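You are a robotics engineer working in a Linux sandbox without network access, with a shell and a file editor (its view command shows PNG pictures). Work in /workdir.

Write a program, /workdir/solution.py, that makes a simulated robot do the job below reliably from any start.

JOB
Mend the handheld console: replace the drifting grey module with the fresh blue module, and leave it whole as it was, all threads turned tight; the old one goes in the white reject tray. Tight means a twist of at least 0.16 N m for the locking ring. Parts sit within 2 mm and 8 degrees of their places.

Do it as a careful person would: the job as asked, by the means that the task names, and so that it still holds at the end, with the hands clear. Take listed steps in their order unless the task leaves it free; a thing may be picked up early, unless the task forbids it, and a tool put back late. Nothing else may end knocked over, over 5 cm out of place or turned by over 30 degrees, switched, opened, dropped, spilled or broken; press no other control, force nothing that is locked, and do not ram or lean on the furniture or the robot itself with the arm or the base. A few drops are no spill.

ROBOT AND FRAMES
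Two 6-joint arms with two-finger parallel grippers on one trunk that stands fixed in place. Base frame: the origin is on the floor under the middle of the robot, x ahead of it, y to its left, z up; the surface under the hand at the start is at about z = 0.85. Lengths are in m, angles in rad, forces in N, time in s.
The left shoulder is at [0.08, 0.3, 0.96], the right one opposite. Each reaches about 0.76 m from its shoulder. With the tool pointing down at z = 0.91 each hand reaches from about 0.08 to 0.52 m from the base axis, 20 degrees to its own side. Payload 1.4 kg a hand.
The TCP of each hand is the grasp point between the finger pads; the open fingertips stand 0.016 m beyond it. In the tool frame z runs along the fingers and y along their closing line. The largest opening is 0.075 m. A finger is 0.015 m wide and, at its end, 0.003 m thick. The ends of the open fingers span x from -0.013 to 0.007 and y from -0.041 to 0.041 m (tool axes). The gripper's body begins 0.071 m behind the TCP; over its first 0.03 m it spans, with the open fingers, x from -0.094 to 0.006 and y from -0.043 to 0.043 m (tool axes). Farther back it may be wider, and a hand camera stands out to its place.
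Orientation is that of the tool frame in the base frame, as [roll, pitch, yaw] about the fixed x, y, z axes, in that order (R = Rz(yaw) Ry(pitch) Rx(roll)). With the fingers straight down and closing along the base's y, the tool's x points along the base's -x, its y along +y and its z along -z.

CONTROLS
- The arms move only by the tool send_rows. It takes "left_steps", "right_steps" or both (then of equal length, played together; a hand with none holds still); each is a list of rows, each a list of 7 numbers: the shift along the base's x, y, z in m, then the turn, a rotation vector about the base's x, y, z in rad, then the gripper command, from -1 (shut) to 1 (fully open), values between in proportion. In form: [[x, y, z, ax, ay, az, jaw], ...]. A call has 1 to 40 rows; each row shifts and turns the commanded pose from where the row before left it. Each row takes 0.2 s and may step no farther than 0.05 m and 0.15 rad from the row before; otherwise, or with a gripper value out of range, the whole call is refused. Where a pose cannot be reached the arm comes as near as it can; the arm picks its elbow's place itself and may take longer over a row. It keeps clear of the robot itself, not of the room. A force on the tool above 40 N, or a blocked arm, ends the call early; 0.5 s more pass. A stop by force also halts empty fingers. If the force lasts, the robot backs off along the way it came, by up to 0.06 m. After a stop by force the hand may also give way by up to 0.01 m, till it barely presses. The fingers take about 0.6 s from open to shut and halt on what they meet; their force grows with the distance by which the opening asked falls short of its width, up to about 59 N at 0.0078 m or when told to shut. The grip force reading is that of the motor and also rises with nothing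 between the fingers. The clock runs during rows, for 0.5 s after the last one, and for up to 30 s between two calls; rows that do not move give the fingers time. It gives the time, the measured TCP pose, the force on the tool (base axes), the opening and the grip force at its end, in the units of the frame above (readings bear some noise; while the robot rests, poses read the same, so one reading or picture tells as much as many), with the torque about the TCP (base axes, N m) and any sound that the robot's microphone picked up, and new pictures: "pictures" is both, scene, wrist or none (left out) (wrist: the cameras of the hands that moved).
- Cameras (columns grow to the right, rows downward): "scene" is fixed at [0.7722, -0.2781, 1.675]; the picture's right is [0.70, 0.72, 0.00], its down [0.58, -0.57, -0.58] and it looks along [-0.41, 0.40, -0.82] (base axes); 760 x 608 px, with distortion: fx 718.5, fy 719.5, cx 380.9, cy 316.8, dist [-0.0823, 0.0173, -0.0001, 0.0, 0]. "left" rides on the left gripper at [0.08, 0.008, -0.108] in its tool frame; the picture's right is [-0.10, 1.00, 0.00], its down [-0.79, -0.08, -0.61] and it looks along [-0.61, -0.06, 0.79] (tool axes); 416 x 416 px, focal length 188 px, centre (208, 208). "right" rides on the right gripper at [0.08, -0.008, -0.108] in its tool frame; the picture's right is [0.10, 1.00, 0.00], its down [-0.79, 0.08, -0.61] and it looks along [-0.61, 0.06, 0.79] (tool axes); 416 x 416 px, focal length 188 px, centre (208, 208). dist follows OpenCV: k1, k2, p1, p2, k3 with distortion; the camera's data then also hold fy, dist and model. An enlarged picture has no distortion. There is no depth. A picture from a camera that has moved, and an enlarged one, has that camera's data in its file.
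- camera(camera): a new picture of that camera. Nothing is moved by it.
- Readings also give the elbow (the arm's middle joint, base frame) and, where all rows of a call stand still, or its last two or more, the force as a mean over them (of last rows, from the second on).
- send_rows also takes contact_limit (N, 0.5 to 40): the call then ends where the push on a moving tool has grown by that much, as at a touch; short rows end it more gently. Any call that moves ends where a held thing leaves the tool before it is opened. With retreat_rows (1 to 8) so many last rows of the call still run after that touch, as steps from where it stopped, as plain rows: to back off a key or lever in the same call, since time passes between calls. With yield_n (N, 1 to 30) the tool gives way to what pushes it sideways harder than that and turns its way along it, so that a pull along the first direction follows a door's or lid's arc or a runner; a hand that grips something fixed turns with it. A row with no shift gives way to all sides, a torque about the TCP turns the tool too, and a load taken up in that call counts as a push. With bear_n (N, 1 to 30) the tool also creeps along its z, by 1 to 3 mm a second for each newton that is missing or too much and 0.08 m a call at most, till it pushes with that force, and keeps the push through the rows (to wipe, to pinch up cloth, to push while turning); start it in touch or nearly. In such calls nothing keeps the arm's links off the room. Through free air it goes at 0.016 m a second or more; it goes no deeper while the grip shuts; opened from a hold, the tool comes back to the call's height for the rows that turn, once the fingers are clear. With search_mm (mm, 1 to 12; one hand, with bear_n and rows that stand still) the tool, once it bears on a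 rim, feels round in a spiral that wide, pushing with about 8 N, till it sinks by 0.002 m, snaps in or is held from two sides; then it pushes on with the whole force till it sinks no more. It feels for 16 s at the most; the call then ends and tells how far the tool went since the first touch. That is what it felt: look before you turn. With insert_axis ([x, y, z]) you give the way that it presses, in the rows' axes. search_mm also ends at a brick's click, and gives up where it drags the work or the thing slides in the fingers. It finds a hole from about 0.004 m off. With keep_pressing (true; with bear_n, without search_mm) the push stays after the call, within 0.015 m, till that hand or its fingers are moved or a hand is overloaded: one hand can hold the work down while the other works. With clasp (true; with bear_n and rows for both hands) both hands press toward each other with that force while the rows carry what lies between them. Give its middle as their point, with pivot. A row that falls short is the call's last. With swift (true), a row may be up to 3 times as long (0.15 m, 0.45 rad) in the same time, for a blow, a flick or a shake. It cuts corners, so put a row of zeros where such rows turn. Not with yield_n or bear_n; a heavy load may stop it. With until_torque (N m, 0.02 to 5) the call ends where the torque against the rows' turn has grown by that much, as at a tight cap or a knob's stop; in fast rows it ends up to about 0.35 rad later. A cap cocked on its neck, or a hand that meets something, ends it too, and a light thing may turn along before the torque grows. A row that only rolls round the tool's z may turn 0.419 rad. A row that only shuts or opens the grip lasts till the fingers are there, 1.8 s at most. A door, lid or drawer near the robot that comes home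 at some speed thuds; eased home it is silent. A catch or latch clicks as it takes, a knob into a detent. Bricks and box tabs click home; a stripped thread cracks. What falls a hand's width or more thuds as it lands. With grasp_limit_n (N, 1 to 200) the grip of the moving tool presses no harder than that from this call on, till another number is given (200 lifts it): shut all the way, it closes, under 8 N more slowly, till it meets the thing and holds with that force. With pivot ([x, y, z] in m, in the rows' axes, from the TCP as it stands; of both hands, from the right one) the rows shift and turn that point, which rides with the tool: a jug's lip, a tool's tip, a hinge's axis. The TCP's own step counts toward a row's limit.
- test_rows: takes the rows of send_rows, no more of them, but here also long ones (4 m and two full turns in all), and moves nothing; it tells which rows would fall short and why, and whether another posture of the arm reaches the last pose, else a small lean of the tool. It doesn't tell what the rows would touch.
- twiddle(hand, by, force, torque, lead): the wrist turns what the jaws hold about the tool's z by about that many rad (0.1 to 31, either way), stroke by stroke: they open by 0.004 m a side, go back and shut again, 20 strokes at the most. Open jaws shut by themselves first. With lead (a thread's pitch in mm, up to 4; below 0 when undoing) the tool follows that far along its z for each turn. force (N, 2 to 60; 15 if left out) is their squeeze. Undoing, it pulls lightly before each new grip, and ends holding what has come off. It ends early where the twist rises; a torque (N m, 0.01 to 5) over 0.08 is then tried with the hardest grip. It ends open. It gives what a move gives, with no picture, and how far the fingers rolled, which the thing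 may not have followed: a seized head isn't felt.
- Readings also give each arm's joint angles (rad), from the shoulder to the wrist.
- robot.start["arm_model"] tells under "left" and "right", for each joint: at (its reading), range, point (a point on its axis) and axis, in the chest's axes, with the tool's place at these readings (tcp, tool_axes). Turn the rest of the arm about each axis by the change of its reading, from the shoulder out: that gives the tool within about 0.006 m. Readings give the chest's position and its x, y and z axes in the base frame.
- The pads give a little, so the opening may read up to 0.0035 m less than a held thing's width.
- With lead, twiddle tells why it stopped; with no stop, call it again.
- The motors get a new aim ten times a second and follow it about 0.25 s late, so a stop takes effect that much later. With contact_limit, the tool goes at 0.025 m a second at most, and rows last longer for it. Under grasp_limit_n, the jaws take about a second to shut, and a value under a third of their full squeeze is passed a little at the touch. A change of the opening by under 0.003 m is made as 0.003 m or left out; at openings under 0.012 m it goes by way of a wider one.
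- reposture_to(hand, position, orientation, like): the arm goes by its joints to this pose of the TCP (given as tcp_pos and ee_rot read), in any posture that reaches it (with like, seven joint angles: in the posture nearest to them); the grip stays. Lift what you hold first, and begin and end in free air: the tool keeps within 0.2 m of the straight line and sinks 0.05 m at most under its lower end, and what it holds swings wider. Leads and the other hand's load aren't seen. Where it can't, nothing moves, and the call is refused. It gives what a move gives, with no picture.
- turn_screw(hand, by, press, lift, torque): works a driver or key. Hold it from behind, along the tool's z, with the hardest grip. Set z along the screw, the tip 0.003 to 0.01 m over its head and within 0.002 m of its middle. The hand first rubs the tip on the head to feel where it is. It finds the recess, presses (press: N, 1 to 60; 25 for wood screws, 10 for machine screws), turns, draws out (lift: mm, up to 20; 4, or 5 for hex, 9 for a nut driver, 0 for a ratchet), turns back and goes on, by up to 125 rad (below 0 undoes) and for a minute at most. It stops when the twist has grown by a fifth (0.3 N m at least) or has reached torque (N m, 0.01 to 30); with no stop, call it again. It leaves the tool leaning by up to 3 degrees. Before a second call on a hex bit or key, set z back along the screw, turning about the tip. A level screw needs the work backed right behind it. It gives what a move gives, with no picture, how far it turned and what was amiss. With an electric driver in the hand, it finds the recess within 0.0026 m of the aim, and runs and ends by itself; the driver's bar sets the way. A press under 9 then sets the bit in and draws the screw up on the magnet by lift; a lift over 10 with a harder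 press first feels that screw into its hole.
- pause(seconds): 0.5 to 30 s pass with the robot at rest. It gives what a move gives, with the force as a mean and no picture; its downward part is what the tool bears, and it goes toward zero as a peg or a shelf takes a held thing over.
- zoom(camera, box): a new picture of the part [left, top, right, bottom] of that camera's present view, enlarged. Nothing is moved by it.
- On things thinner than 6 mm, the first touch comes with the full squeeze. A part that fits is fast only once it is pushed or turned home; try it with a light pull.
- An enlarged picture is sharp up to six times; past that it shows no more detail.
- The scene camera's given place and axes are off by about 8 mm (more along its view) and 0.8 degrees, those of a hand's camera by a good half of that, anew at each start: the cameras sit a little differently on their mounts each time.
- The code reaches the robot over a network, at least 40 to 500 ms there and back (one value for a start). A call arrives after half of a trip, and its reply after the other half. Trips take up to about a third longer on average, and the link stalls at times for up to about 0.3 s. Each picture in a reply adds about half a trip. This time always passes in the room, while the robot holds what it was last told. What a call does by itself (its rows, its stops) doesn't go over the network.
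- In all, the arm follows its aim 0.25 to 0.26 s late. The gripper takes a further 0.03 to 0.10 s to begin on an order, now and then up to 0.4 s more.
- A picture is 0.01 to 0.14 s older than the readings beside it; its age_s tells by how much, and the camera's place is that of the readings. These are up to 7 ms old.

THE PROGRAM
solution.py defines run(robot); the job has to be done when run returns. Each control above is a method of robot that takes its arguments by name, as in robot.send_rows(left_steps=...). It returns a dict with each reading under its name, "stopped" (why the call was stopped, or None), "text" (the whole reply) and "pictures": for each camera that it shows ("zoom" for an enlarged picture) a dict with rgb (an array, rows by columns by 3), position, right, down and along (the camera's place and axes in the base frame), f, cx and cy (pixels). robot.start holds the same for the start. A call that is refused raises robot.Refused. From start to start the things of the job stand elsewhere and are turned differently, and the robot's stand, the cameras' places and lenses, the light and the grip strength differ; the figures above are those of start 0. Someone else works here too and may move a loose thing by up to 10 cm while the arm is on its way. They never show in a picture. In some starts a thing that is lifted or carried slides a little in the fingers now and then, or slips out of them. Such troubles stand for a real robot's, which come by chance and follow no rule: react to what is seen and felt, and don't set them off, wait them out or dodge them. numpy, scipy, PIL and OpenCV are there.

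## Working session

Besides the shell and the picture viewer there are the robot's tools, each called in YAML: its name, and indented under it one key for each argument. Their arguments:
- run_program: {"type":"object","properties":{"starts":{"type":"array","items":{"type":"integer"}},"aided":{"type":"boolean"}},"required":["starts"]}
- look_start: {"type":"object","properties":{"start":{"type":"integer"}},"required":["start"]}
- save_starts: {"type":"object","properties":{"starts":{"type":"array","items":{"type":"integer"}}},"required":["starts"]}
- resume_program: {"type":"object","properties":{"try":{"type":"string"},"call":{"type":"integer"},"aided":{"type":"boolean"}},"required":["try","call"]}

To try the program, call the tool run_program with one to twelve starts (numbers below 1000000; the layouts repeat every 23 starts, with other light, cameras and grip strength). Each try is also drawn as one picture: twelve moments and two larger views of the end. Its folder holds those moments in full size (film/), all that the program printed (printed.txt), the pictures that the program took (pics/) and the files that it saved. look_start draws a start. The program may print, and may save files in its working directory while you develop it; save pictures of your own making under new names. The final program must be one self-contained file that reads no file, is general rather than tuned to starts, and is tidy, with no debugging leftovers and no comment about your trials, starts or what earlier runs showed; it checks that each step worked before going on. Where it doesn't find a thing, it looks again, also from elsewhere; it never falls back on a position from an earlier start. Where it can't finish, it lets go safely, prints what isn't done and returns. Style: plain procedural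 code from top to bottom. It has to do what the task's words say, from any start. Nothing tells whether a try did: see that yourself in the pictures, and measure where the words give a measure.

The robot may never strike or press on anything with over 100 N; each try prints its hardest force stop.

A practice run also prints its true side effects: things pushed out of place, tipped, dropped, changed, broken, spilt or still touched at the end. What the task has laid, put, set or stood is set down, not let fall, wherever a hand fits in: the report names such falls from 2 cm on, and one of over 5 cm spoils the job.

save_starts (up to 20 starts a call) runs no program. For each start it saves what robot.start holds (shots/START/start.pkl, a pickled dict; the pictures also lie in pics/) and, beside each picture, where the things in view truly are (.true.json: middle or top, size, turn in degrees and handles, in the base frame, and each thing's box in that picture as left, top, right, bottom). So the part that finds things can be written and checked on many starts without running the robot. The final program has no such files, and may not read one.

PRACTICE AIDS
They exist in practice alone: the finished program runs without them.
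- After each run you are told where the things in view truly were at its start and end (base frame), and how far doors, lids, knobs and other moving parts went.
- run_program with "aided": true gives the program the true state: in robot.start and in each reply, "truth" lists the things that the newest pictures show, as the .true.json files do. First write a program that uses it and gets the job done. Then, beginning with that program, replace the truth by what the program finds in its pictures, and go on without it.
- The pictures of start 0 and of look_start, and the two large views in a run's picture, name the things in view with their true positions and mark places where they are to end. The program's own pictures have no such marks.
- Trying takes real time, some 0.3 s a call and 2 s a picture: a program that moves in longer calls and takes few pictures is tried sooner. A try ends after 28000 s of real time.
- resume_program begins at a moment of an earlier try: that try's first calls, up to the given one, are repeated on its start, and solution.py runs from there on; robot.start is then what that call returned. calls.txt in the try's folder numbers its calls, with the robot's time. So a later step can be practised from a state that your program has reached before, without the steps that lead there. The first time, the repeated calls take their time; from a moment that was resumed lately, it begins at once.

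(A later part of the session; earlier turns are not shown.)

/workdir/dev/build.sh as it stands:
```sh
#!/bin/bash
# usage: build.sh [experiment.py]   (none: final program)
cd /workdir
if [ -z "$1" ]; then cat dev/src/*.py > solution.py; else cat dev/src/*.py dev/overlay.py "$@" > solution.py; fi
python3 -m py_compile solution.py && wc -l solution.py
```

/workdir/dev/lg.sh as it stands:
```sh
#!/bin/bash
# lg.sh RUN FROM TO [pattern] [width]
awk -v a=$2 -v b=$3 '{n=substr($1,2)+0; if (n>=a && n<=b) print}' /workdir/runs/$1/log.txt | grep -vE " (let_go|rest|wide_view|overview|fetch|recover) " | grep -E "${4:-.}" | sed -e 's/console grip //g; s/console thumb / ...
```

```bash
cd /workdir; cp dev/final_079.py solution.py; for s in 171 103 126 153; do echo "--- $s"; dev/lg.sh 083_start$s 160 402 "TROUBLE|>>|STEP|slide_in|push_home|forced|pull" 150 | head -32; done
```

```text
--- 171
[180 362] slide_in h 1.8 rel (-1.4 0.3 1.8 | 0.1 0.1 0.1)
[181 364] >> None heard: snap
[187 375] forced 1 False l pads [482.5 161. 923.1] w 18.0 F -16.0 part (481.6 162.3 907.5 | 2.7 3.7 0.6)
[192 388] slide_in h -2.0 rel (-8.5 2.0 -2.0 | 0.0 1.6 0.7)
[192 388] push_home True h -2.0
[194 391] ==== STEP 7 put on the locking ring | blue module [478, 166, 878] y-89.0 t1(old); cover [472, 477, 860] y-90.0 t0(old); cap [501, 379, 859] 
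[209 420] slide_in h 0.9 rel (-0.4 0.6 0.9 | 0.3 -0.1 -0.2)
[211 423] ==== STEP 8 tighten the locking ring | blue module [471, 168, 875] y-87.0 t0(old); cover [472, 477, 860] y-90.0 t0(old); cap [501, 379, 859]
[310 562] ==== STEP 9 put on the grip cover | blue module [471, 168, 875] y-87.0 t0(old); cover [472, 477, 860] y-90.0 t0(old); cap [501, 379, 859] y-
[322 587] slide_in h 0.9 rel (2.0 -0.5 0.9 | -0.2 -0.1 0.1)
[327 600] pull True l pads [461. 165.2 904.6] w 53.1 F -1.3
[327 600] push_home False h 24.9
[332 610] slide_in h 1.0 rel (0.7 -0.7 1.0 | -0.0 -0.1 -0.0)
[337 623] pull True l pads [460.7 165.8 904.6] w 53.1 F -2.6
[337 623] push_home False h 25.1
[342 633] slide_in h -0.8 rel (0.1 0.3 -0.8 | 0.2 -0.0 0.1)
[343 635] >> None heard: snap
[349 646] >> None heard: pop
[349 646] forced 2 True l pads [464.5 164. 955.9] w 53.1 F -1.7 part (477.1 164.3 942.4 | 0.5 -0.0 3.2)
[354 658] slide_in h -0.2 rel (-0.4 -0.6 -0.2 | -0.2 0.3 -0.0)
[355 660] pull True l pads [452.1 177.8 899.6] w 53.1 F -1.6
[355 660] push_home False h 20.9
[360 670] slide_in h 0.1 rel (-1.2 -0.2 0.1 | 0.1 0.4 0.1)
[361 673] >> None heard: snap
[362 676] push_home True h -1.0
[367 684] forced 1 False l pads [452.6 187. 913.5] w 53.4 F -20.3 part (464.4 189.1 899.1 | 6.6 3.1 5.1)
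[400 746] !! TROUBLE in look_at_console : the console was not where it had been | blue module [370, 319, 960] y-89.0 t12; cover [358, 320, 957] y-89.0
--- 103
[160 313] ==== STEP 6 put on the blue module | blue module [367, 61, 861] y83.0 t0; cover [471, 530, 860] y-90.0 t0; cap [489, 418, 859] y-90.0 t0; co
[195 380] slide_in h 2.0 rel (-2.4 0.5 2.0 | -0.0 0.6 0.2)
[196 382] >> None heard: snap
[202 393] forced 1 False l pads [482.3 211.8 929.3] w 17.9 F -14.4 part (480.2 212.8 913.1 | 0.7 3.6 0.1)
[207 404] slide_in h 5.9 rel (-2.3 1.0 5.9 | -0.1 0.0 0.1)
[207 404] push_home True h 5.9
[209 408] ==== STEP 7 put on the locking ring | blue module [478, 218, 876] y-89.0 t0(old); cover [471, 530, 860] y-90.0 t0(old); cap [489, 418, 859] 
[224 434] slide_in h 1.2 rel (-0.6 0.2 1.2 | 0.0 -0.1 -0.1)
[226 437] ==== STEP 8 tighten the locking ring | blue module [478, 218, 875] y-89.0 t0(old); cover [471, 530, 860] y-90.0 t0(old); cap [489, 418, 859]
[328 571] ==== STEP 9 put on the grip cover | blue module [478, 217, 875] y-89.0 t0(old); cover [471, 530, 860] y-90.0 t0(old); cap [489, 418, 859] y-
[340 595] slide_in h -1.0 rel (-0.9 0.1 -1.0 | 0.3 0.4 0.3)
[341 598] >> None heard: snap
[347 608] forced 1 False l pads [461.9 225.4 918. ] w 53.4 F -18.1 part (472.8 226.4 903.3 | 5.0 4.3 1.7)
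[379 663] !! TROUBLE in look_at_console : the console was not where it had been | blue module [369, 317, 960] y-89.0 t11; cover [358, 318, 957] y-89.0
--- 126
[186 379] slide_in h 1.8 rel (-1.5 0.8 1.8 | -0.1 0.5 0.1)
[187 382] >> None heard: snap
[193 393] forced 1 False l pads [483.6 213. 922.3] w 18.0 F -16.0 part (481.7 213.9 907.1 | 2.3 3.7 -0.1)
[215 435] >> stopped in row 10 (left hand): the held thing left the tool; the commanded pose is now the measured one heard: thud | stopped in row 10 (
[215 435] !! TROUBLE in travel : stopped in row 10 (left hand): the held thing left the tool; the commanded pose is now the measured one | blue module
[295 719] !! TROUBLE in look_at_console : the console was not where it had been | blue module [364, 331, 913] y-85.0 t13; cover [472, 527, 860] y-90.0
[296 719] >> stopped in row 1 (left hand): the held thing left the tool; the commanded pose is now the measured one stopped in row 1 (left hand): the 
[375 980] !! TROUBLE in look_at_console : the console was not where it had been | blue module [357, 317, 957] y-87.0 t16; cover [472, 527, 860] y-90.0
--- 153
[189 378] slide_in h 1.7 rel (-2.7 -0.7 1.7 | -0.3 0.5 -0.1)
[190 380] >> None heard: snap
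[196 390] forced 1 False l pads [431.1 65.9 916.3] w 17.9 F -18.4 part (430.2 66.9 902.0 | 3.9 3.5 -0.2)
[230 453] !! TROUBLE in look_at_console : the console was not where it had been | blue module [357, 316, 958] y-87.0 t16; cover [425, 377, 860] y-90.0
[252 503] >> stopped in row 10 (left hand): the held thing left the tool; the commanded pose is now the measured one stopped in row 10 (left hand): th
[252 503] !! TROUBLE in travel : stopped in row 10 (left hand): the held thing left the tool; the commanded pose is now the measured one | blue module
[332 767] !! TROUBLE in look_at_console : the console was not where it had been | blue module [356, 317, 957] y-87.0 t18; cover [425, 377, 860] y-90.0
[349 808] >> stopped in row 8 (left hand): the held thing left the tool; the commanded pose is now the measured one stopped in row 8 (left hand): the 
[349 808] !! TROUBLE in travel : stopped in row 8 (left hand): the held thing left the tool; the commanded pose is now the measured one | blue module 
[395 1008] !! TROUBLE in search : the blue module was not found | blue module [497, 198, 875] y-96.0 t0; cover [425, 377, 860] y-90.0 t0; cap [441, 26
```

```bash
cd /workdir; dev/build.sh; cp solution.py dev/final_084.py; awk 'length>120' solution.py | wc -l; diff dev/final_079.py solution.py
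```

```text
1695 solution.py
0
7a8
> import re
415a417
> sounds = []   # a part snaps as it latches and pops as it comes loose
430c432
<            "opening": WIDEST, "holds": None, "presses": False, "give": GIVE[name], "snapped": False, "adrift": False}
---
>            "opening": WIDEST, "holds": None, "presses": False, "give": GIVE[name], "adrift": False}
544c546
<         arm["snapped"] |= "snap" in reply["text"]
---
>         sounds.extend(re.findall("snap|pop", reply["text"]))
550a553,556
> def last_heard(sound):
>     return sounds[-1:] == [sound]
> 
> 
1542c1548
<     """Push straight down, harder each time. Tells whether the part snapped in, or else withstands a light pull."""
---
>     """Push straight down, harder each time. Tells whether the part has latched, or else withstands a light pull."""
1545c1551
<         if arm["snapped"] or arm["push"] > 31:
---
>         if last_heard("snap") or arm["push"] > 31:
1548c1554
<     return arm["snapped"] or not pull(arm, arm["holds"], [0.03])
---
>     return last_heard("snap") or not pull(arm, arm["holds"], [0.03])
1554c1560,1561
<     name, arm["snapped"] = arm["holds"], False
---
>     name = arm["holds"]
>     sounds.clear()
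1560c1567
<         entered = arm["snapped"] or height_over_seat(arm) < ENTERED[name] + allowance
---
>         entered = last_heard("snap") or height_over_seat(arm) < ENTERED[name] + allowance
1563c1570
<         if arm["snapped"] and height_over_seat(arm) < 0.012:
---
>         if last_heard("snap") and height_over_seat(arm) < 0.012:
1586a1594,1595
>     if last_heard("pop"):
>         raise Trouble(f"the {name} came loose again")
```

run_program:
  starts: [176,177,178,179,180,181,182,183,184,185,186,187]

```text
start 176: the program ran to its end; ended at 793 s after 358 calls; force stops 1, the hardest at 40 N; side effects: none; picture: runs/084_start176/film.png
truly, at the start (base frame, m): fresh blue module middle [0.517, 0.078, 0.861], turned 69.0 degrees; console grip cover middle [0.42, 0.061, 0.874], turned -90.0 degrees; console thumb cap middle [0.432, 0.061, 0.887], turned -90.0 degrees; white reject tray top [0.41, -0.235, 0.854], turned -90.0 degrees; white reject tray middle [0.41, -0.235, 0.853], turned -90.0 degrees; spares tray middle [0.41, 0.175, 0.853], turned -90.0 degrees; board brush middle [0.595, -0.25, 0.867], turned -10.0 degrees; rubber stamp middle [0.615, 0.285, 0.889], turned -90.0 degrees; handheld console middle [0.42, -0.03, 0.873], turned -90.0 degrees; sponge middle [0.6, 0.12, 0.866]; flux-stained main board middle [0.613, -0.1, 0.854], turned -90.0 degrees; ink pad middle [0.7, 0.395, 0.858], turned -90.0 degrees; board tray middle [0.655, -0.1, 0.856], turned -90.0 degrees; scrap tray middle [0.72, 0.2, 0.867], turned -90.0 degrees; new joystick module middle [0.696, 0.11, 0.863], turned -90.0 degrees; unsoldered main board middle [0.701, -0.1, 0.854], turned -90.0 degrees
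truly, at the end (base frame, m): fresh blue module middle [0.429, 0.057, 0.875], turned -90.0 degrees; console grip cover middle [0.417, 0.058, 0.874], turned -89.0 degrees; console thumb cap middle [0.429, 0.058, 0.887], turned -90.0 degrees; drifting grey module middle [0.41, -0.236, 0.865], turned -89.0 degrees; white reject tray top [0.41, -0.235, 0.854], turned -90.0 degrees; white reject tray middle [0.41, -0.235, 0.853], turned -90.0 degrees; spares tray middle [0.41, 0.175, 0.853], turned -90.0 degrees; board brush middle [0.595, -0.25, 0.867], turned -10.0 degrees; rubber stamp middle [0.615, 0.285, 0.889], turned -90.0 degrees; handheld console middle [0.418, -0.033, 0.873], turned -89.0 degrees; sponge middle [0.6, 0.12, 0.866]; flux-stained main board middle [0.613, -0.1, 0.854], turned -90.0 degrees; ink pad middle [0.7, 0.395, 0.858], turned -90.0 degrees; board tray middle [0.655, -0.1, 0.856], turned -90.0 degrees; scrap tray middle [0.72, 0.2, 0.867], turned -90.0 degrees; unsoldered main board middle [0.701, -0.1, 0.854], turned -90.0 degrees

start 177: the program ran to its end; ended at 615 s after 338 calls; force stops 0; side effects: none; picture: runs/084_start177/film.png
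truly, at the start (base frame, m): fresh blue module middle [0.336, 0.139, 0.861], turned -115.0 degrees; console grip cover middle [0.42, 0.111, 0.874], turned -90.0 degrees; console thumb cap middle [0.432, 0.111, 0.887], turned -90.0 degrees; white reject tray top [0.41, -0.185, 0.854], turned -90.0 degrees; spares tray middle [0.41, 0.225, 0.853], turned -90.0 degrees; white reject tray middle [0.41, -0.185, 0.853], turned -90.0 degrees; rubber stamp middle [0.615, 0.335, 0.889], turned -90.0 degrees; board brush middle [0.595, -0.2, 0.867], turned -10.0 degrees; sponge middle [0.6, 0.17, 0.866]; repair ticket middle [0.587, 0.45, 0.85], turned -90.0 degrees; handheld console middle [0.42, 0.02, 0.873], turned -90.0 degrees; ink pad middle [0.7, 0.445, 0.858], turned -90.0 degrees; flux-stained main board middle [0.613, -0.05, 0.854], turned -90.0 degrees; scrap tray middle [0.72, 0.25, 0.867], turned -90.0 degrees; worn joystick module middle [0.723, 0.272, 0.863], turned -90.0 degrees; new joystick module middle [0.696, 0.16, 0.863], turned -90.0 degrees
truly, at the end (base frame, m): fresh blue module middle [0.429, 0.11, 0.875], turned -89.0 degrees; locking ring middle [0.429, 0.111, 0.872], turned -130.0 degrees; console grip cover middle [0.417, 0.111, 0.874], turned -89.0 degrees; console thumb cap middle [0.429, 0.111, 0.887], turned -90.0 degrees; drifting grey module middle [0.41, -0.187, 0.865], turned -90.0 degrees; white reject tray top [0.41, -0.185, 0.854], turned -90.0 degrees; spares tray middle [0.41, 0.225, 0.853], turned -90.0 degrees; white reject tray middle [0.41, -0.185, 0.853], turned -90.0 degrees; rubber stamp middle [0.615, 0.335, 0.889], turned -90.0 degrees; board brush middle [0.595, -0.2, 0.867], turned -10.0 degrees; repair ticket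 middle [0.587, 0.45, 0.85], turned -90.0 degrees; sponge middle [0.6, 0.17, 0.866]; handheld console middle [0.419, 0.02, 0.873], turned -89.0 degrees; ink pad middle [0.7, 0.445, 0.858], turned -90.0 degrees; flux-stained main board middle [0.613, -0.05, 0.854], turned -90.0 degrees; worn joystick module middle [0.723, 0.272, 0.863], turned -90.0 degrees

start 178: the program ran to its end; ended at 649 s after 331 calls; force stops 0; side effects: none; picture: runs/084_start178/film.png
truly, at the start (base frame, m): fresh blue module middle [0.377, 0.031, 0.861], turned -139.0 degrees; console grip cover middle [0.47, 0.111, 0.874], turned -90.0 degrees; console thumb cap middle [0.482, 0.111, 0.887], turned -90.0 degrees; white reject tray top [0.46, -0.185, 0.854], turned -90.0 degrees; spares tray middle [0.46, 0.225, 0.853], turned -90.0 degrees; white reject tray middle [0.46, -0.185, 0.853], turned -90.0 degrees; board brush middle [0.645, -0.2, 0.867], turned -10.0 degrees; sponge middle [0.65, 0.17, 0.866]; handheld console middle [0.47, 0.02, 0.873], turned -90.0 degrees; flux-stained main board middle [0.663, -0.05, 0.854], turned -90.0 degrees; scrap tray middle [0.77, 0.25, 0.867], turned -90.0 degrees; board tray middle [0.705, -0.05, 0.856], turned -90.0 degrees; new joystick module middle [0.746, 0.084, 0.863], turned -90.0 degrees; parts tray middle [0.77, 0.12, 0.861], turned -90.0 degrees; new thumb cap middle [0.792, 0.16, 0.861], turned -90.0 degrees; unsoldered main board middle [0.751, -0.05, 0.854], turned -90.0 degrees
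truly, at the end (base frame, m): fresh blue module middle [0.477, 0.112, 0.875], turned -89.0 degrees; console grip cover middle [0.465, 0.113, 0.874], turned -89.0 degrees; console thumb cap middle [0.477, 0.113, 0.887], turned -91.0 degrees; drifting grey module middle [0.46, -0.185, 0.865], turned -90.0 degrees; white reject tray top [0.46, -0.185, 0.854], turned -90.0 degrees; spares tray middle [0.46, 0.225, 0.853], turned -90.0 degrees; white reject tray middle [0.46, -0.185, 0.853], turned -90.0 degrees; rubber stamp middle [0.665, 0.335, 0.889], turned -90.0 degrees; board brush middle [0.645, -0.2, 0.867], turned -10.0 degrees; sponge middle [0.65, 0.17, 0.866]; handheld console middle [0.467, 0.021, 0.873], turned -89.0 degrees; flux-stained main board middle [0.663, -0.05, 0.854], turned -90.0 degrees; scrap tray middle [0.77, 0.25, 0.867], turned -90.0 degrees

start 179: the program ran to its end; ended at 679 s after 372 calls; force stops 0; side effects: none; picture: runs/084_start179/film.png
truly, at the start (base frame, m): fresh blue module middle [0.383, 0.072, 0.861], turned 85.0 degrees; console grip cover middle [0.47, 0.161, 0.874], turned -90.0 degrees; console thumb cap middle [0.482, 0.161, 0.887], turned -90.0 degrees; white reject tray top [0.46, -0.135, 0.854], turned -90.0 degrees; spares tray middle [0.46, 0.275, 0.853], turned -90.0 degrees; white reject tray middle [0.46, -0.135, 0.853], turned -90.0 degrees; handheld console middle [0.47, 0.07, 0.873], turned -90.0 degrees; sponge middle [0.65, 0.22, 0.866]; rubber stamp middle [0.665, 0.385, 0.889], turned -90.0 degrees; board brush middle [0.645, -0.15, 0.867], turned -10.0 degrees; repair ticket middle [0.637, 0.5, 0.85], turned -90.0 degrees; ink pad middle [0.75, 0.495, 0.858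], turned -90.0 degrees; flux-stained main board middle [0.663, 0.0, 0.854], turned -90.0 degrees; parts tray middle [0.77, 0.17, 0.861], turned -90.0 degrees; new thumb cap middle [0.792, 0.21, 0.861], turned -90.0 degrees; new thumb cap middle [0.792, 0.172, 0.861], turned -90.0 degrees
truly, at the end (base frame, m): fresh blue module middle [0.48, 0.159, 0.875], turned -90.0 degrees; console grip cover middle [0.468, 0.161, 0.874], turned -90.0 degrees; console thumb cap middle [0.48, 0.16, 0.887], turned -101.0 degrees; drifting grey module middle [0.459, -0.137, 0.865], turned -90.0 degrees; white reject tray top [0.46, -0.135, 0.854], turned -90.0 degrees; spares tray middle [0.46, 0.275, 0.853], turned -90.0 degrees; white reject tray middle [0.46, -0.135, 0.853], turned -90.0 degrees; handheld console middle [0.468, 0.069, 0.873], turned -90.0 degrees; sponge middle [0.65, 0.22, 0.866]; rubber stamp middle [0.665, 0.385, 0.889], turned -90.0 degrees; board brush middle [0.645, -0.15, 0.867], turned -10.0 degrees; scrap tray middle [0.77, 0.3, 0.867], turned -90.0 degrees

start 180: the program ran to its end; ended at 561 s after 328 calls; force stops 0; side effects: none; picture: runs/084_start180/film.png
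truly, at the start (base frame, m): fresh blue module middle [0.406, 0.371, 0.861], turned 5.0 degrees; console grip cover middle [0.47, 0.161, 0.874], turned -90.0 degrees; console thumb cap middle [0.482, 0.161, 0.887], turned -90.0 degrees; white reject tray top [0.46, -0.135, 0.854], turned -90.0 degrees; spares tray middle [0.46, 0.275, 0.853], turned -90.0 degrees; white reject tray middle [0.46, -0.135, 0.853], turned -90.0 degrees; handheld console middle [0.47, 0.07, 0.873], turned -90.0 degrees; sponge middle [0.65, 0.22, 0.866]; rubber stamp middle [0.665, 0.385, 0.889], turned -90.0 degrees; board brush middle [0.645, -0.15, 0.867], turned -10.0 degrees; repair ticket middle [0.637, 0.5, 0.85], turned -90.0 degrees; new joystick module middle [0.746, 0.21, 0.863], turned -90.0 degrees; new joystick module middle [0.746, 0.172, 0.863], turned -90.0 degrees; scrap tray middle [0.77, 0.3, 0.867], turned -90.0 degrees; worn joystick module middle [0.773, 0.283, 0.863], turned -50.0 degrees; new joystick module middle [0.746, 0.134, 0.863], turned -90.0 degrees
truly, at the end (base frame, m): fresh blue module middle [0.483, 0.161, 0.875], turned -90.0 degrees; locking ring middle [0.483, 0.162, 0.872], turned -121.0 degrees; console grip cover middle [0.471, 0.163, 0.874], turned -90.0 degrees; console thumb cap middle [0.483, 0.162, 0.887], turned -91.0 degrees; drifting grey module middle [0.458, -0.135, 0.865], turned -91.0 degrees; white reject tray top [0.46, -0.135, 0.854], turned -90.0 degrees; spares tray middle [0.46, 0.275, 0.853], turned -90.0 degrees; white reject tray middle [0.46, -0.135, 0.853], turned -90.0 degrees; handheld console middle [0.47, 0.071, 0.873], turned -90.0 degrees; sponge middle [0.65, 0.22, 0.866]; rubber stamp middle [0.665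, 0.385, 0.889], turned -90.0 degrees; repair ticket middle [0.637, 0.5, 0.85], turned -90.0 degrees; board brush middle [0.645, -0.15, 0.867], turned -10.0 degrees; new joystick module middle [0.746, 0.21, 0.863], turned -90.0 degrees; scrap tray middle [0.77, 0.3, 0.867], turned -90.0 degrees; ink pad middle [0.75, 0.495, 0.858], turned -90.0 degrees

start 181: the program ran to its end; ended at 939 s after 545 calls; force stops 1, the hardest at 40 N; side effects: handheld was pushed out of place; picture: runs/084_start181/film.png
truly, at the start (base frame, m): fresh blue module middle [0.522, 0.098, 0.861], turned -120.0 degrees; console grip cover middle [0.42, 0.111, 0.874], turned -90.0 degrees; console thumb cap middle [0.432, 0.111, 0.887], turned -90.0 degrees; white reject tray top [0.41, -0.185, 0.854], turned -90.0 degrees; spares tray middle [0.41, 0.225, 0.853], turned -90.0 degrees; white reject tray middle [0.41, -0.185, 0.853], turned -90.0 degrees; board brush middle [0.595, -0.2, 0.867], turned -10.0 degrees; rubber stamp middle [0.615, 0.335, 0.889], turned -90.0 degrees; repair ticket middle [0.587, 0.45, 0.85], turned -90.0 degrees; sponge middle [0.6, 0.17, 0.866]; handheld console middle [0.42, 0.02, 0.873], turned -90.0 degrees; flux-stained main board middle [0.613, -0.05, 0.854], turned -90.0 degrees; board tray middle [0.655, -0.05, 0.856], turned -90.0 degrees; new joystick module middle [0.696, 0.084, 0.863], turned -90.0 degrees; parts tray middle [0.72, 0.12, 0.861], turned -90.0 degrees; unsoldered main board middle [0.701, -0.05, 0.854], turned -90.0 degrees
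truly, at the end (base frame, m): fresh blue module middle [0.522, 0.098, 0.861], turned -120.0 degrees; locking ring middle [0.337, 0.469, 0.858], turned -20.0 degrees; console grip cover middle [0.458, 0.45, 0.86], turned -75.0 degrees; console thumb cap middle [0.443, 0.318, 0.859], turned -90.0 degrees; drifting grey module middle [0.408, 0.37, 0.875], turned -151.0 degrees; white reject tray top [0.41, -0.185, 0.854], turned -90.0 degrees; handheld console middle [0.323, 0.336, 0.873], turned -151.0 degrees; spares tray middle [0.41, 0.223, 0.853], turned -91.0 degrees; white reject tray middle [0.41, -0.185, 0.853], turned -90.0 degrees; rubber stamp middle [0.615, 0.335, 0.889], turned -90.0 degrees; board brush middle [0.595, -0.2, 0.867], turned -10.0 degrees; repair ticket middle [0.587, 0.45, 0.85], turned -90.0 degrees; sponge middle [0.6, 0.17, 0.866]; ink pad middle [0.7, 0.445, 0.858], turned -90.0 degrees; flux-stained main board middle [0.613, -0.05, 0.854], turned -90.0 degrees; scrap tray middle [0.72, 0.25, 0.867], turned -90.0 degrees
Stopped because the console was not where it had been. Not done: take off the grey module; put the grey module in the reject tray; put on the blue module; put on the locking ring; tighten the locking ring; put on the grip cover; put on the thumb cap; see that the grey module is still in the reject tray

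start 182: the program ran to its end; ended at 760 s after 372 calls; force stops 0; side effects: none; picture: runs/084_start182/film.png
truly, at the start (base frame, m): fresh blue module middle [0.501, 0.031, 0.861], turned 111.0 degrees; console grip cover middle [0.42, 0.111, 0.874], turned -90.0 degrees; console thumb cap middle [0.432, 0.111, 0.887], turned -90.0 degrees; white reject tray top [0.41, -0.185, 0.854], turned -90.0 degrees; spares tray middle [0.41, 0.225, 0.853], turned -90.0 degrees; white reject tray middle [0.41, -0.185, 0.853], turned -90.0 degrees; rubber stamp middle [0.615, 0.335, 0.889], turned -90.0 degrees; board brush middle [0.595, -0.2, 0.867], turned -10.0 degrees; sponge middle [0.6, 0.17, 0.866]; repair ticket middle [0.587, 0.45, 0.85], turned -90.0 degrees; handheld console middle [0.42, 0.02, 0.873], turned -90.0 degrees; ink pad middle [0.7, 0.445, 0.858], turned -90.0 degrees; scrap tray middle [0.72, 0.25, 0.867], turned -90.0 degrees; flux-stained main board middle [0.613, -0.05, 0.854], turned -90.0 degrees; new joystick module middle [0.696, 0.16, 0.863], turned -90.0 degrees; new joystick module middle [0.696, 0.122, 0.863], turned -90.0 degrees
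truly, at the end (base frame, m): fresh blue module middle [0.43, 0.11, 0.875], turned -90.0 degrees; console grip cover middle [0.418, 0.111, 0.874], turned -90.0 degrees; console thumb cap middle [0.43, 0.111, 0.887], turned -90.0 degrees; drifting grey module middle [0.408, -0.185, 0.865], turned -90.0 degrees; white reject tray top [0.41, -0.185, 0.854], turned -90.0 degrees; spares tray middle [0.41, 0.225, 0.853], turned -90.0 degrees; white reject tray middle [0.41, -0.185, 0.853], turned -90.0 degrees; rubber stamp middle [0.615, 0.335, 0.889], turned -90.0 degrees; board brush middle [0.595, -0.2, 0.867], turned -10.0 degrees; repair ticket middle [0.587, 0.45, 0.85], turned -90.0 degrees; sponge middle [0.6, 0.17, 0.866]; handheld console middle [0.418, 0.02, 0.873], turned -90.0 degrees; flux-stained main board middle [0.613, -0.05, 0.854], turned -90.0 degrees; worn joystick module middle [0.723, 0.272, 0.863], turned -90.0 degrees; scrap tray middle [0.72, 0.25, 0.867], turned -90.0 degrees; new joystick module middle [0.696, 0.16, 0.863], turned -90.0 degrees

start 183: the program ran to its end; ended at 605 s after 333 calls; force stops 0; side effects: none; picture: runs/084_start183/film.png
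truly, at the start (base frame, m): fresh blue module middle [0.328, -0.115, 0.861], turned 155.0 degrees; console grip cover middle [0.42, 0.011, 0.874], turned -90.0 degrees; console thumb cap middle [0.432, 0.011, 0.887], turned -90.0 degrees; white reject tray top [0.41, -0.285, 0.854], turned -90.0 degrees; white reject tray middle [0.41, -0.285, 0.853], turned -90.0 degrees; spares tray middle [0.41, 0.125, 0.853], turned -90.0 degrees; board brush middle [0.595, -0.3, 0.867], turned -10.0 degrees; repair ticket middle [0.587, 0.35, 0.85], turned -90.0 degrees; handheld console middle [0.42, -0.08, 0.873], turned -90.0 degrees; rubber stamp middle [0.615, 0.235, 0.889], turned -90.0 degrees; flux-stained main board middle [0.613, -0.15, 0.854], turned -90.0 degrees; board tray middle [0.655, -0.15, 0.856], turned -90.0 degrees; sponge middle [0.6, 0.07, 0.866]; unsoldered main board middle [0.701, -0.15, 0.854], turned -90.0 degrees; scrap tray middle [0.72, 0.15, 0.867], turned -90.0 degrees; new joystick module middle [0.696, 0.06, 0.863], turned -90.0 degrees
truly, at the end (base frame, m): fresh blue module middle [0.429, 0.012, 0.875], turned -90.0 degrees; locking ring middle [0.429, 0.013, 0.872], turned -36.0 degrees; console grip cover middle [0.417, 0.013, 0.874], turned -89.0 degrees; console thumb cap middle [0.429, 0.013, 0.887], turned -101.0 degrees; drifting grey module middle [0.41, -0.286, 0.865], turned -89.0 degrees; white reject tray top [0.41, -0.285, 0.854], turned -90.0 degrees; white reject tray middle [0.41, -0.285, 0.853], turned -90.0 degrees; spares tray middle [0.41, 0.125, 0.853], turned -90.0 degrees; handheld console middle [0.418, -0.078, 0.873], turned -89.0 degrees; board brush middle [0.595, -0.3, 0.867], turned -10.0 degrees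; rubber stamp middle [0.615, 0.235, 0.889], turned -90.0 degrees; flux-stained main board middle [0.613, -0.15, 0.854], turned -90.0 degrees; ink pad middle [0.7, 0.345, 0.858], turned -90.0 degrees; board tray middle [0.655, -0.15, 0.856], turned -90.0 degrees; sponge middle [0.6, 0.07, 0.866]; unsoldered main board middle [0.701, -0.15, 0.854], turned -90.0 degrees

start 184: the program ran to its end; ended at 660 s after 359 calls; force stops 0; side effects: none; picture: runs/084_start184/film.png
truly, at the start (base frame, m): fresh blue module middle [0.521, 0.292, 0.861], turned 77.0 degrees; console grip cover middle [0.42, 0.111, 0.874], turned -90.0 degrees; console thumb cap middle [0.432, 0.111, 0.887], turned -90.0 degrees; white reject tray top [0.41, -0.185, 0.854], turned -90.0 degrees; spares tray middle [0.41, 0.225, 0.853], turned -90.0 degrees; white reject tray middle [0.41, -0.185, 0.853], turned -90.0 degrees; rubber stamp middle [0.615, 0.335, 0.889], turned -90.0 degrees; board brush middle [0.595, -0.2, 0.867], turned -10.0 degrees; sponge middle [0.6, 0.17, 0.866]; repair ticket middle [0.587, 0.45, 0.85], turned -90.0 degrees; handheld console middle [0.42, 0.02, 0.873], turned -90.0 degrees; ink pad middle [0.7, 0.445, 0.858], turned -90.0 degrees; scrap tray middle [0.72, 0.25, 0.867], turned -90.0 degrees; flux-stained main board middle [0.613, -0.05, 0.854], turned -90.0 degrees; worn joystick module middle [0.723, 0.272, 0.863], turned -90.0 degrees; new joystick module middle [0.696, 0.16, 0.863], turned -90.0 degrees
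truly, at the end (base frame, m): fresh blue module middle [0.426, 0.111, 0.875], turned -88.0 degrees; console grip cover middle [0.414, 0.112, 0.874], turned -89.0 degrees; console thumb cap middle [0.426, 0.112, 0.887], turned -100.0 degrees; drifting grey module middle [0.411, -0.177, 0.865], turned -89.0 degrees; white reject tray top [0.41, -0.185, 0.854], turned -90.0 degrees; spares tray middle [0.41, 0.225, 0.853], turned -90.0 degrees; white reject tray middle [0.41, -0.185, 0.853], turned -90.0 degrees; rubber stamp middle [0.615, 0.335, 0.889], turned -90.0 degrees; board brush middle [0.595, -0.2, 0.867], turned -10.0 degrees; repair ticket middle [0.587, 0.45, 0.85], turned -90.0 degrees; sponge middle [0.6, 0.17, 0.866]; handheld console middle [0.417, 0.021, 0.873], turned -88.0 degrees; ink pad middle [0.7, 0.445, 0.858], turned -90.0 degrees; flux-stained main board middle [0.613, -0.05, 0.854], turned -90.0 degrees; worn joystick module middle [0.723, 0.272, 0.863], turned -90.0 degrees; scrap tray middle [0.72, 0.25, 0.867], turned -90.0 degrees

start 185: the program ran to its end; ended at 643 s after 367 calls; force stops 0; side effects: none; picture: runs/084_start185/film.png
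truly, at the start (base frame, m): fresh blue module middle [0.372, 0.084, 0.861], turned 9.0 degrees; console grip cover middle [0.47, 0.111, 0.874], turned -90.0 degrees; console thumb cap middle [0.482, 0.111, 0.887], turned -90.0 degrees; white reject tray top [0.46, -0.185, 0.854], turned -90.0 degrees; spares tray middle [0.46, 0.225, 0.853], turned -90.0 degrees; white reject tray middle [0.46, -0.185, 0.853], turned -90.0 degrees; board brush middle [0.645, -0.2, 0.867], turned -10.0 degrees; sponge middle [0.65, 0.17, 0.866]; handheld console middle [0.47, 0.02, 0.873], turned -90.0 degrees; flux-stained main board middle [0.663, -0.05, 0.854], turned -90.0 degrees; scrap tray middle [0.77, 0.25, 0.867], turned -90.0 degrees; board tray middle [0.705, -0.05, 0.856], turned -90.0 degrees; new joystick module middle [0.746, 0.084, 0.863], turned -90.0 degrees; parts tray middle [0.77, 0.12, 0.861], turned -90.0 degrees; new thumb cap middle [0.792, 0.16, 0.861], turned -90.0 degrees; flux brush middle [0.818, -0.3, 0.855], turned -88.0 degrees
truly, at the end (base frame, m): fresh blue module middle [0.479, 0.111, 0.875], turned -90.0 degrees; locking ring middle [0.479, 0.112, 0.872], turned -126.0 degrees; console grip cover middle [0.467, 0.112, 0.874], turned -90.0 degrees; console thumb cap middle [0.479, 0.112, 0.887], turned -101.0 degrees; drifting grey module middle [0.461, -0.185, 0.865], turned -89.0 degrees; white reject tray top [0.46, -0.185, 0.854], turned -90.0 degrees; spares tray middle [0.46, 0.225, 0.853], turned -90.0 degrees; white reject tray middle [0.46, -0.185, 0.853], turned -90.0 degrees; rubber stamp middle [0.665, 0.335, 0.889], turned -90.0 degrees; board brush middle [0.645, -0.2, 0.867], turned -10.0 degrees; repair ticket middle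 [0.637, 0.45, 0.85], turned -90.0 degrees; sponge middle [0.65, 0.17, 0.866]; handheld console middle [0.468, 0.021, 0.873], turned -89.0 degrees; ink pad middle [0.75, 0.445, 0.858], turned -90.0 degrees; flux-stained main board middle [0.663, -0.05, 0.854], turned -90.0 degrees; scrap tray middle [0.77, 0.25, 0.867], turned -90.0 degrees

start 186: the program ran to its end; ended at 650 s after 368 calls; force stops 0; side effects: none; picture: runs/084_start186/film.png
truly, at the start (base frame, m): fresh blue module middle [0.445, 0.32, 0.861], turned 119.0 degrees; console grip cover middle [0.47, 0.111, 0.874], turned -90.0 degrees; console thumb cap middle [0.482, 0.111, 0.887], turned -90.0 degrees; white reject tray top [0.46, -0.185, 0.854], turned -90.0 degrees; spares tray middle [0.46, 0.225, 0.853], turned -90.0 degrees; white reject tray middle [0.46, -0.185, 0.853], turned -90.0 degrees; board brush middle [0.645, -0.2, 0.867], turned -10.0 degrees; rubber stamp middle [0.665, 0.335, 0.889], turned -90.0 degrees; sponge middle [0.65, 0.17, 0.866]; repair ticket middle [0.637, 0.45, 0.85], turned -90.0 degrees; handheld console middle [0.47, 0.02, 0.873], turned -90.0 degrees; flux-stained main board middle [0.663, -0.05, 0.854], turned -90.0 degrees; new joystick module middle [0.746, 0.16, 0.863], turned -90.0 degrees; scrap tray middle [0.77, 0.25, 0.867], turned -90.0 degrees; worn joystick module middle [0.773, 0.233, 0.863], turned -50.0 degrees; new joystick module middle [0.746, 0.122, 0.863], turned -90.0 degrees
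truly, at the end (base frame, m): fresh blue module middle [0.481, 0.11, 0.875], turned -90.0 degrees; locking ring middle [0.481, 0.111, 0.872], turned -131.0 degrees; console grip cover middle [0.469, 0.111, 0.874], turned -90.0 degrees; console thumb cap middle [0.481, 0.111, 0.887], turned -93.0 degrees; drifting grey module middle [0.461, -0.184, 0.865], turned -89.0 degrees; white reject tray top [0.46, -0.185, 0.854], turned -90.0 degrees; spares tray middle [0.46, 0.225, 0.853], turned -90.0 degrees; white reject tray middle [0.46, -0.185, 0.853], turned -90.0 degrees; rubber stamp middle [0.665, 0.335, 0.889], turned -90.0 degrees; board brush middle [0.645, -0.2, 0.867], turned -10.0 degrees; repair ticket middle [0.637, 0.45, 0.85], turned -90.0 degrees; sponge middle [0.65, 0.17, 0.866]; handheld console middle [0.469, 0.02, 0.873], turned -90.0 degrees; ink pad middle [0.75, 0.445, 0.858], turned -90.0 degrees; flux-stained main board middle [0.663, -0.05, 0.854], turned -90.0 degrees; scrap tray middle [0.77, 0.25, 0.867], turned -90.0 degrees

start 187: the program ran to its end; ended at 612 s after 346 calls; force stops 0; side effects: none; picture: runs/084_start187/film.png
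truly, at the start (base frame, m): fresh blue module middle [0.513, 0.059, 0.861], turned -11.0 degrees; console grip cover middle [0.42, 0.161, 0.874], turned -90.0 degrees; console thumb cap middle [0.432, 0.161, 0.887], turned -90.0 degrees; white reject tray top [0.41, -0.135, 0.854], turned -90.0 degrees; spares tray middle [0.41, 0.275, 0.853], turned -90.0 degrees; white reject tray middle [0.41, -0.135, 0.853], turned -90.0 degrees; sponge middle [0.6, 0.22, 0.866]; rubber stamp middle [0.615, 0.385, 0.889], turned -90.0 degrees; handheld console middle [0.42, 0.07, 0.873], turned -90.0 degrees; board brush middle [0.595, -0.15, 0.867], turned -10.0 degrees; repair ticket middle [0.587, 0.5, 0.85], turned -90.0 degrees; new joystick module middle [0.696, 0.21, 0.863], turned -90.0 degrees; scrap tray middle [0.72, 0.3, 0.867], turned -90.0 degrees; new joystick module middle [0.696, 0.172, 0.863], turned -90.0 degrees; parts tray middle [0.72, 0.17, 0.861], turned -90.0 degrees; ink pad middle [0.7, 0.495, 0.858], turned -90.0 degrees
truly, at the end (base frame, m): fresh blue module middle [0.427, 0.161, 0.875], turned -89.0 degrees; console grip cover middle [0.415, 0.162, 0.874], turned -89.0 degrees; console thumb cap middle [0.427, 0.162, 0.887], turned -92.0 degrees; drifting grey module middle [0.411, -0.136, 0.865], turned -90.0 degrees; white reject tray top [0.41, -0.135, 0.854], turned -90.0 degrees; spares tray middle [0.41, 0.275, 0.853], turned -90.0 degrees; white reject tray middle [0.41, -0.135, 0.853], turned -90.0 degrees; sponge middle [0.6, 0.22, 0.866]; rubber stamp middle [0.615, 0.385, 0.889], turned -90.0 degrees; handheld console middle [0.417, 0.071, 0.873], turned -89.0 degrees; board brush middle [0.595, -0.15, 0.867], turned -10.0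 degrees; new joystick module middle [0.696, 0.21, 0.863], turned -90.0 degrees; scrap tray middle [0.72, 0.3, 0.867], turned -90.0 degrees; worn joystick module middle [0.723, 0.322, 0.863], turned -90.0 degrees; worn joystick module middle [0.723, 0.283, 0.863], turned -50.0 degrees; new joystick module middle [0.696, 0.172, 0.863], turned -90.0 degrees
```

```bash
cd /workdir; sed -n 98,150p runs/084_start181/calls.txt | cut -c1-200 | tr '\n' ';'; echo; ls runs/084_start181/pics | grep png | tr '\n' ' ' | cut -c1-900; echo; grep -vE "s (send_rows|zoom|camera)$" runs/084_start181/calls.txt runs/084_start176/calls.txt | head
```

```text
98 184.2 s send_rows;99 185.2 s send_rows;100 186.8 s send_rows;101 190.2 s send_rows;102 191.8 s send_rows;103 193.2 s send_rows;104 194.3 s send_rows;105 196.1 s send_rows;106 199.5 s send_rows;107 200.5 s send_rows;108 201.4 s send_rows;109 202.4 s send_rows;110 204.1 s send_rows;111 207.6 s send_rows;112 208.5 s send_rows;113 209.7 s send_rows;114 211.2 s send_rows;115 214.8 s send_rows;116 216.0 s send_rows;117 217.8 s send_rows;118 222.2 s send_rows;119 224.9 s send_rows;120 225.0 s camera;121 225.1 s zoom;122 227.0 s send_rows;123 227.0 s zoom;124 228.3 s send_rows;125 230.3 s send_rows;126 231.5 s send_rows;127 232.6 s send_rows;128 232.7 s zoom;129 237.4 s send_rows;130 237.4 s zoom;131 239.5 s send_rows;132 240.7 s send_rows;133 241.7 s send_rows;134 245.0 s send_rows;135 245.1 s zoom;136 247.4 s send_rows;137 248.3 s send_rows;138 249.5 s send_rows;139 252.7 s send_rows;140 252.7 s zoom;141 257.1 s send_rows;142 258.2 s send_rows;143 259.2 s send_rows;144 262.6 s send_rows;145 262.6 s zoom;146 266.2 s send_rows;147 267.2 s send_rows;148 268.3 s send_rows;149 272.2 s send_rows;150 273.1 s send_rows;
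000_left.png 000_right.png 000_scene.png 004_scene.png 006_left.png 008_zoom.png 011_zoom.png 013_zoom.png 016_zoom.png 018_zoom.png 021_zoom.png 025_zoom.png 027_zoom.png 030_zoom.png 032_zoom.png 035_zoom.png 037_zoom.png 040_left.png 042_zoom.png 049_zoom.png 055_zoom.png 060_zoom.png 063_left.png 065_zoom.png 072_zoom.png 076_zoom.png 079_left.png 081_zoom.png 147_left.png 148_zoom.png 150_zoom.png 155_zoom.png 158_zoom.png 163_zoom.png 169_zoom.png 174_zoom.png 184_zoom.png 190_zoom.png 195_zoom.png 200_zoom.png 201_zoom.png 203_left.png 207_zoom.png 210_right.png 211_zoom.png 214_left.png 217_left.png 218_zoom.png 220_left.png 222_right.png 223_zoom.png 226_right.png 228_left.png 229_zoom.png 232_right.png 233_zoom.png 235_left.png 236_zoom.png 239_right.png 240_zoom.png 241_zoom.png 247_zoom.png 250_right.png 251_zoom.png 254_left.png 256_left.png 257_zoom.png 260_left.png 262_rig
```

View /workdir/runs/084_start181/film.png

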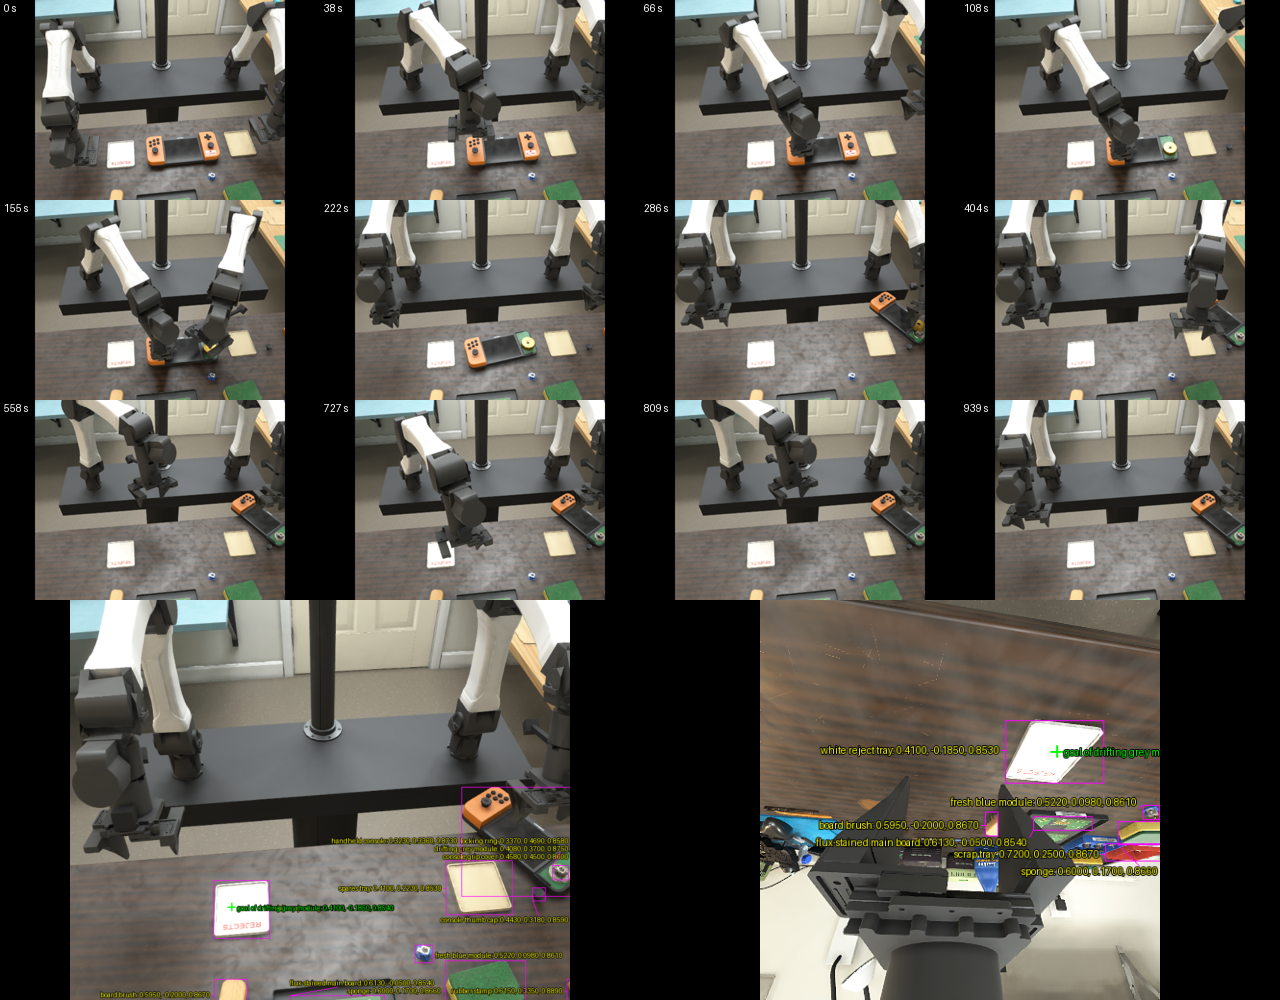

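View /workdir/runs/084_start181/film/06_286s.png

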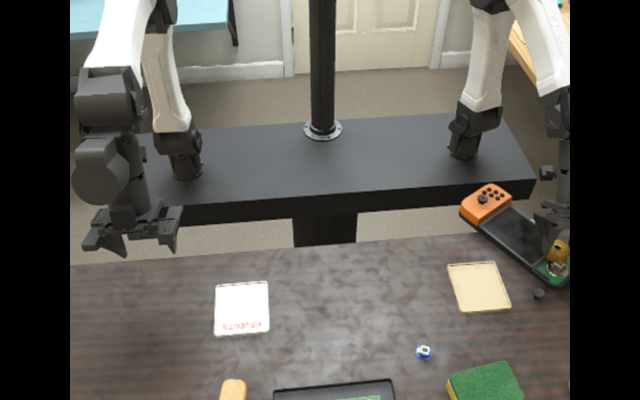

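View /workdir/runs/084_start176/film.png

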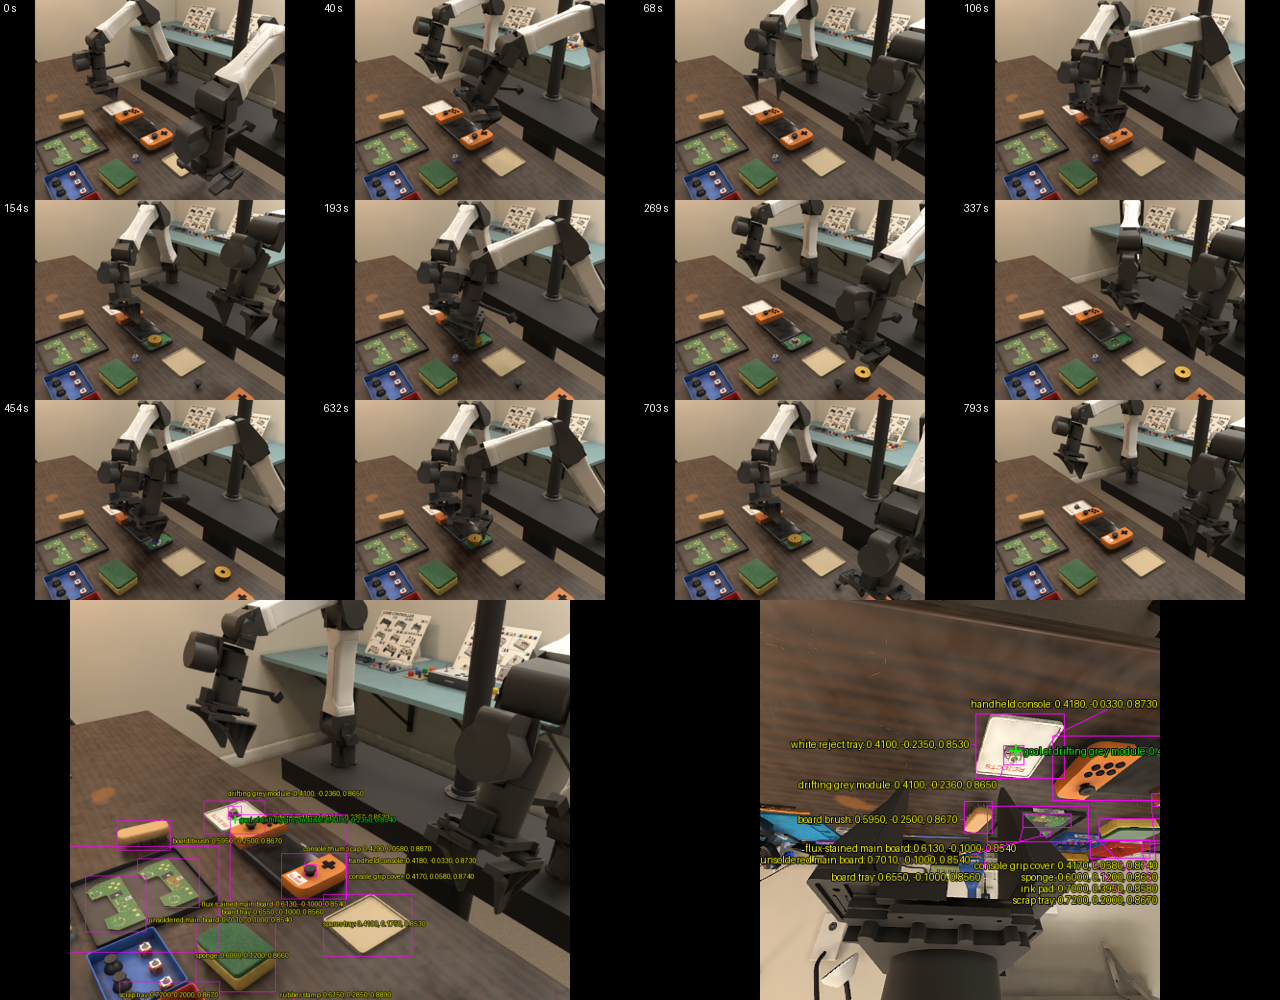

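```bash
cd /workdir; cmp solution.py runs/084_start187/solution.py && echo "solution.py is the tested file"; wc -c runs/084_start*/printed.txt; grep -cE "truth|pickle|open\(" solution.py
```

```text
solution.py is the tested file
  0 runs/084_start176/printed.txt
  0 runs/084_start177/printed.txt
  0 runs/084_start178/printed.txt
  0 runs/084_start179/printed.txt
  0 runs/084_start180/printed.txt
304 runs/084_start181/printed.txt
  0 runs/084_start182/printed.txt
  0 runs/084_start183/printed.txt
  0 runs/084_start184/printed.txt
  0 runs/084_start185/printed.txt
  0 runs/084_start186/printed.txt
  0 runs/084_start187/printed.txt
304 total
0
```

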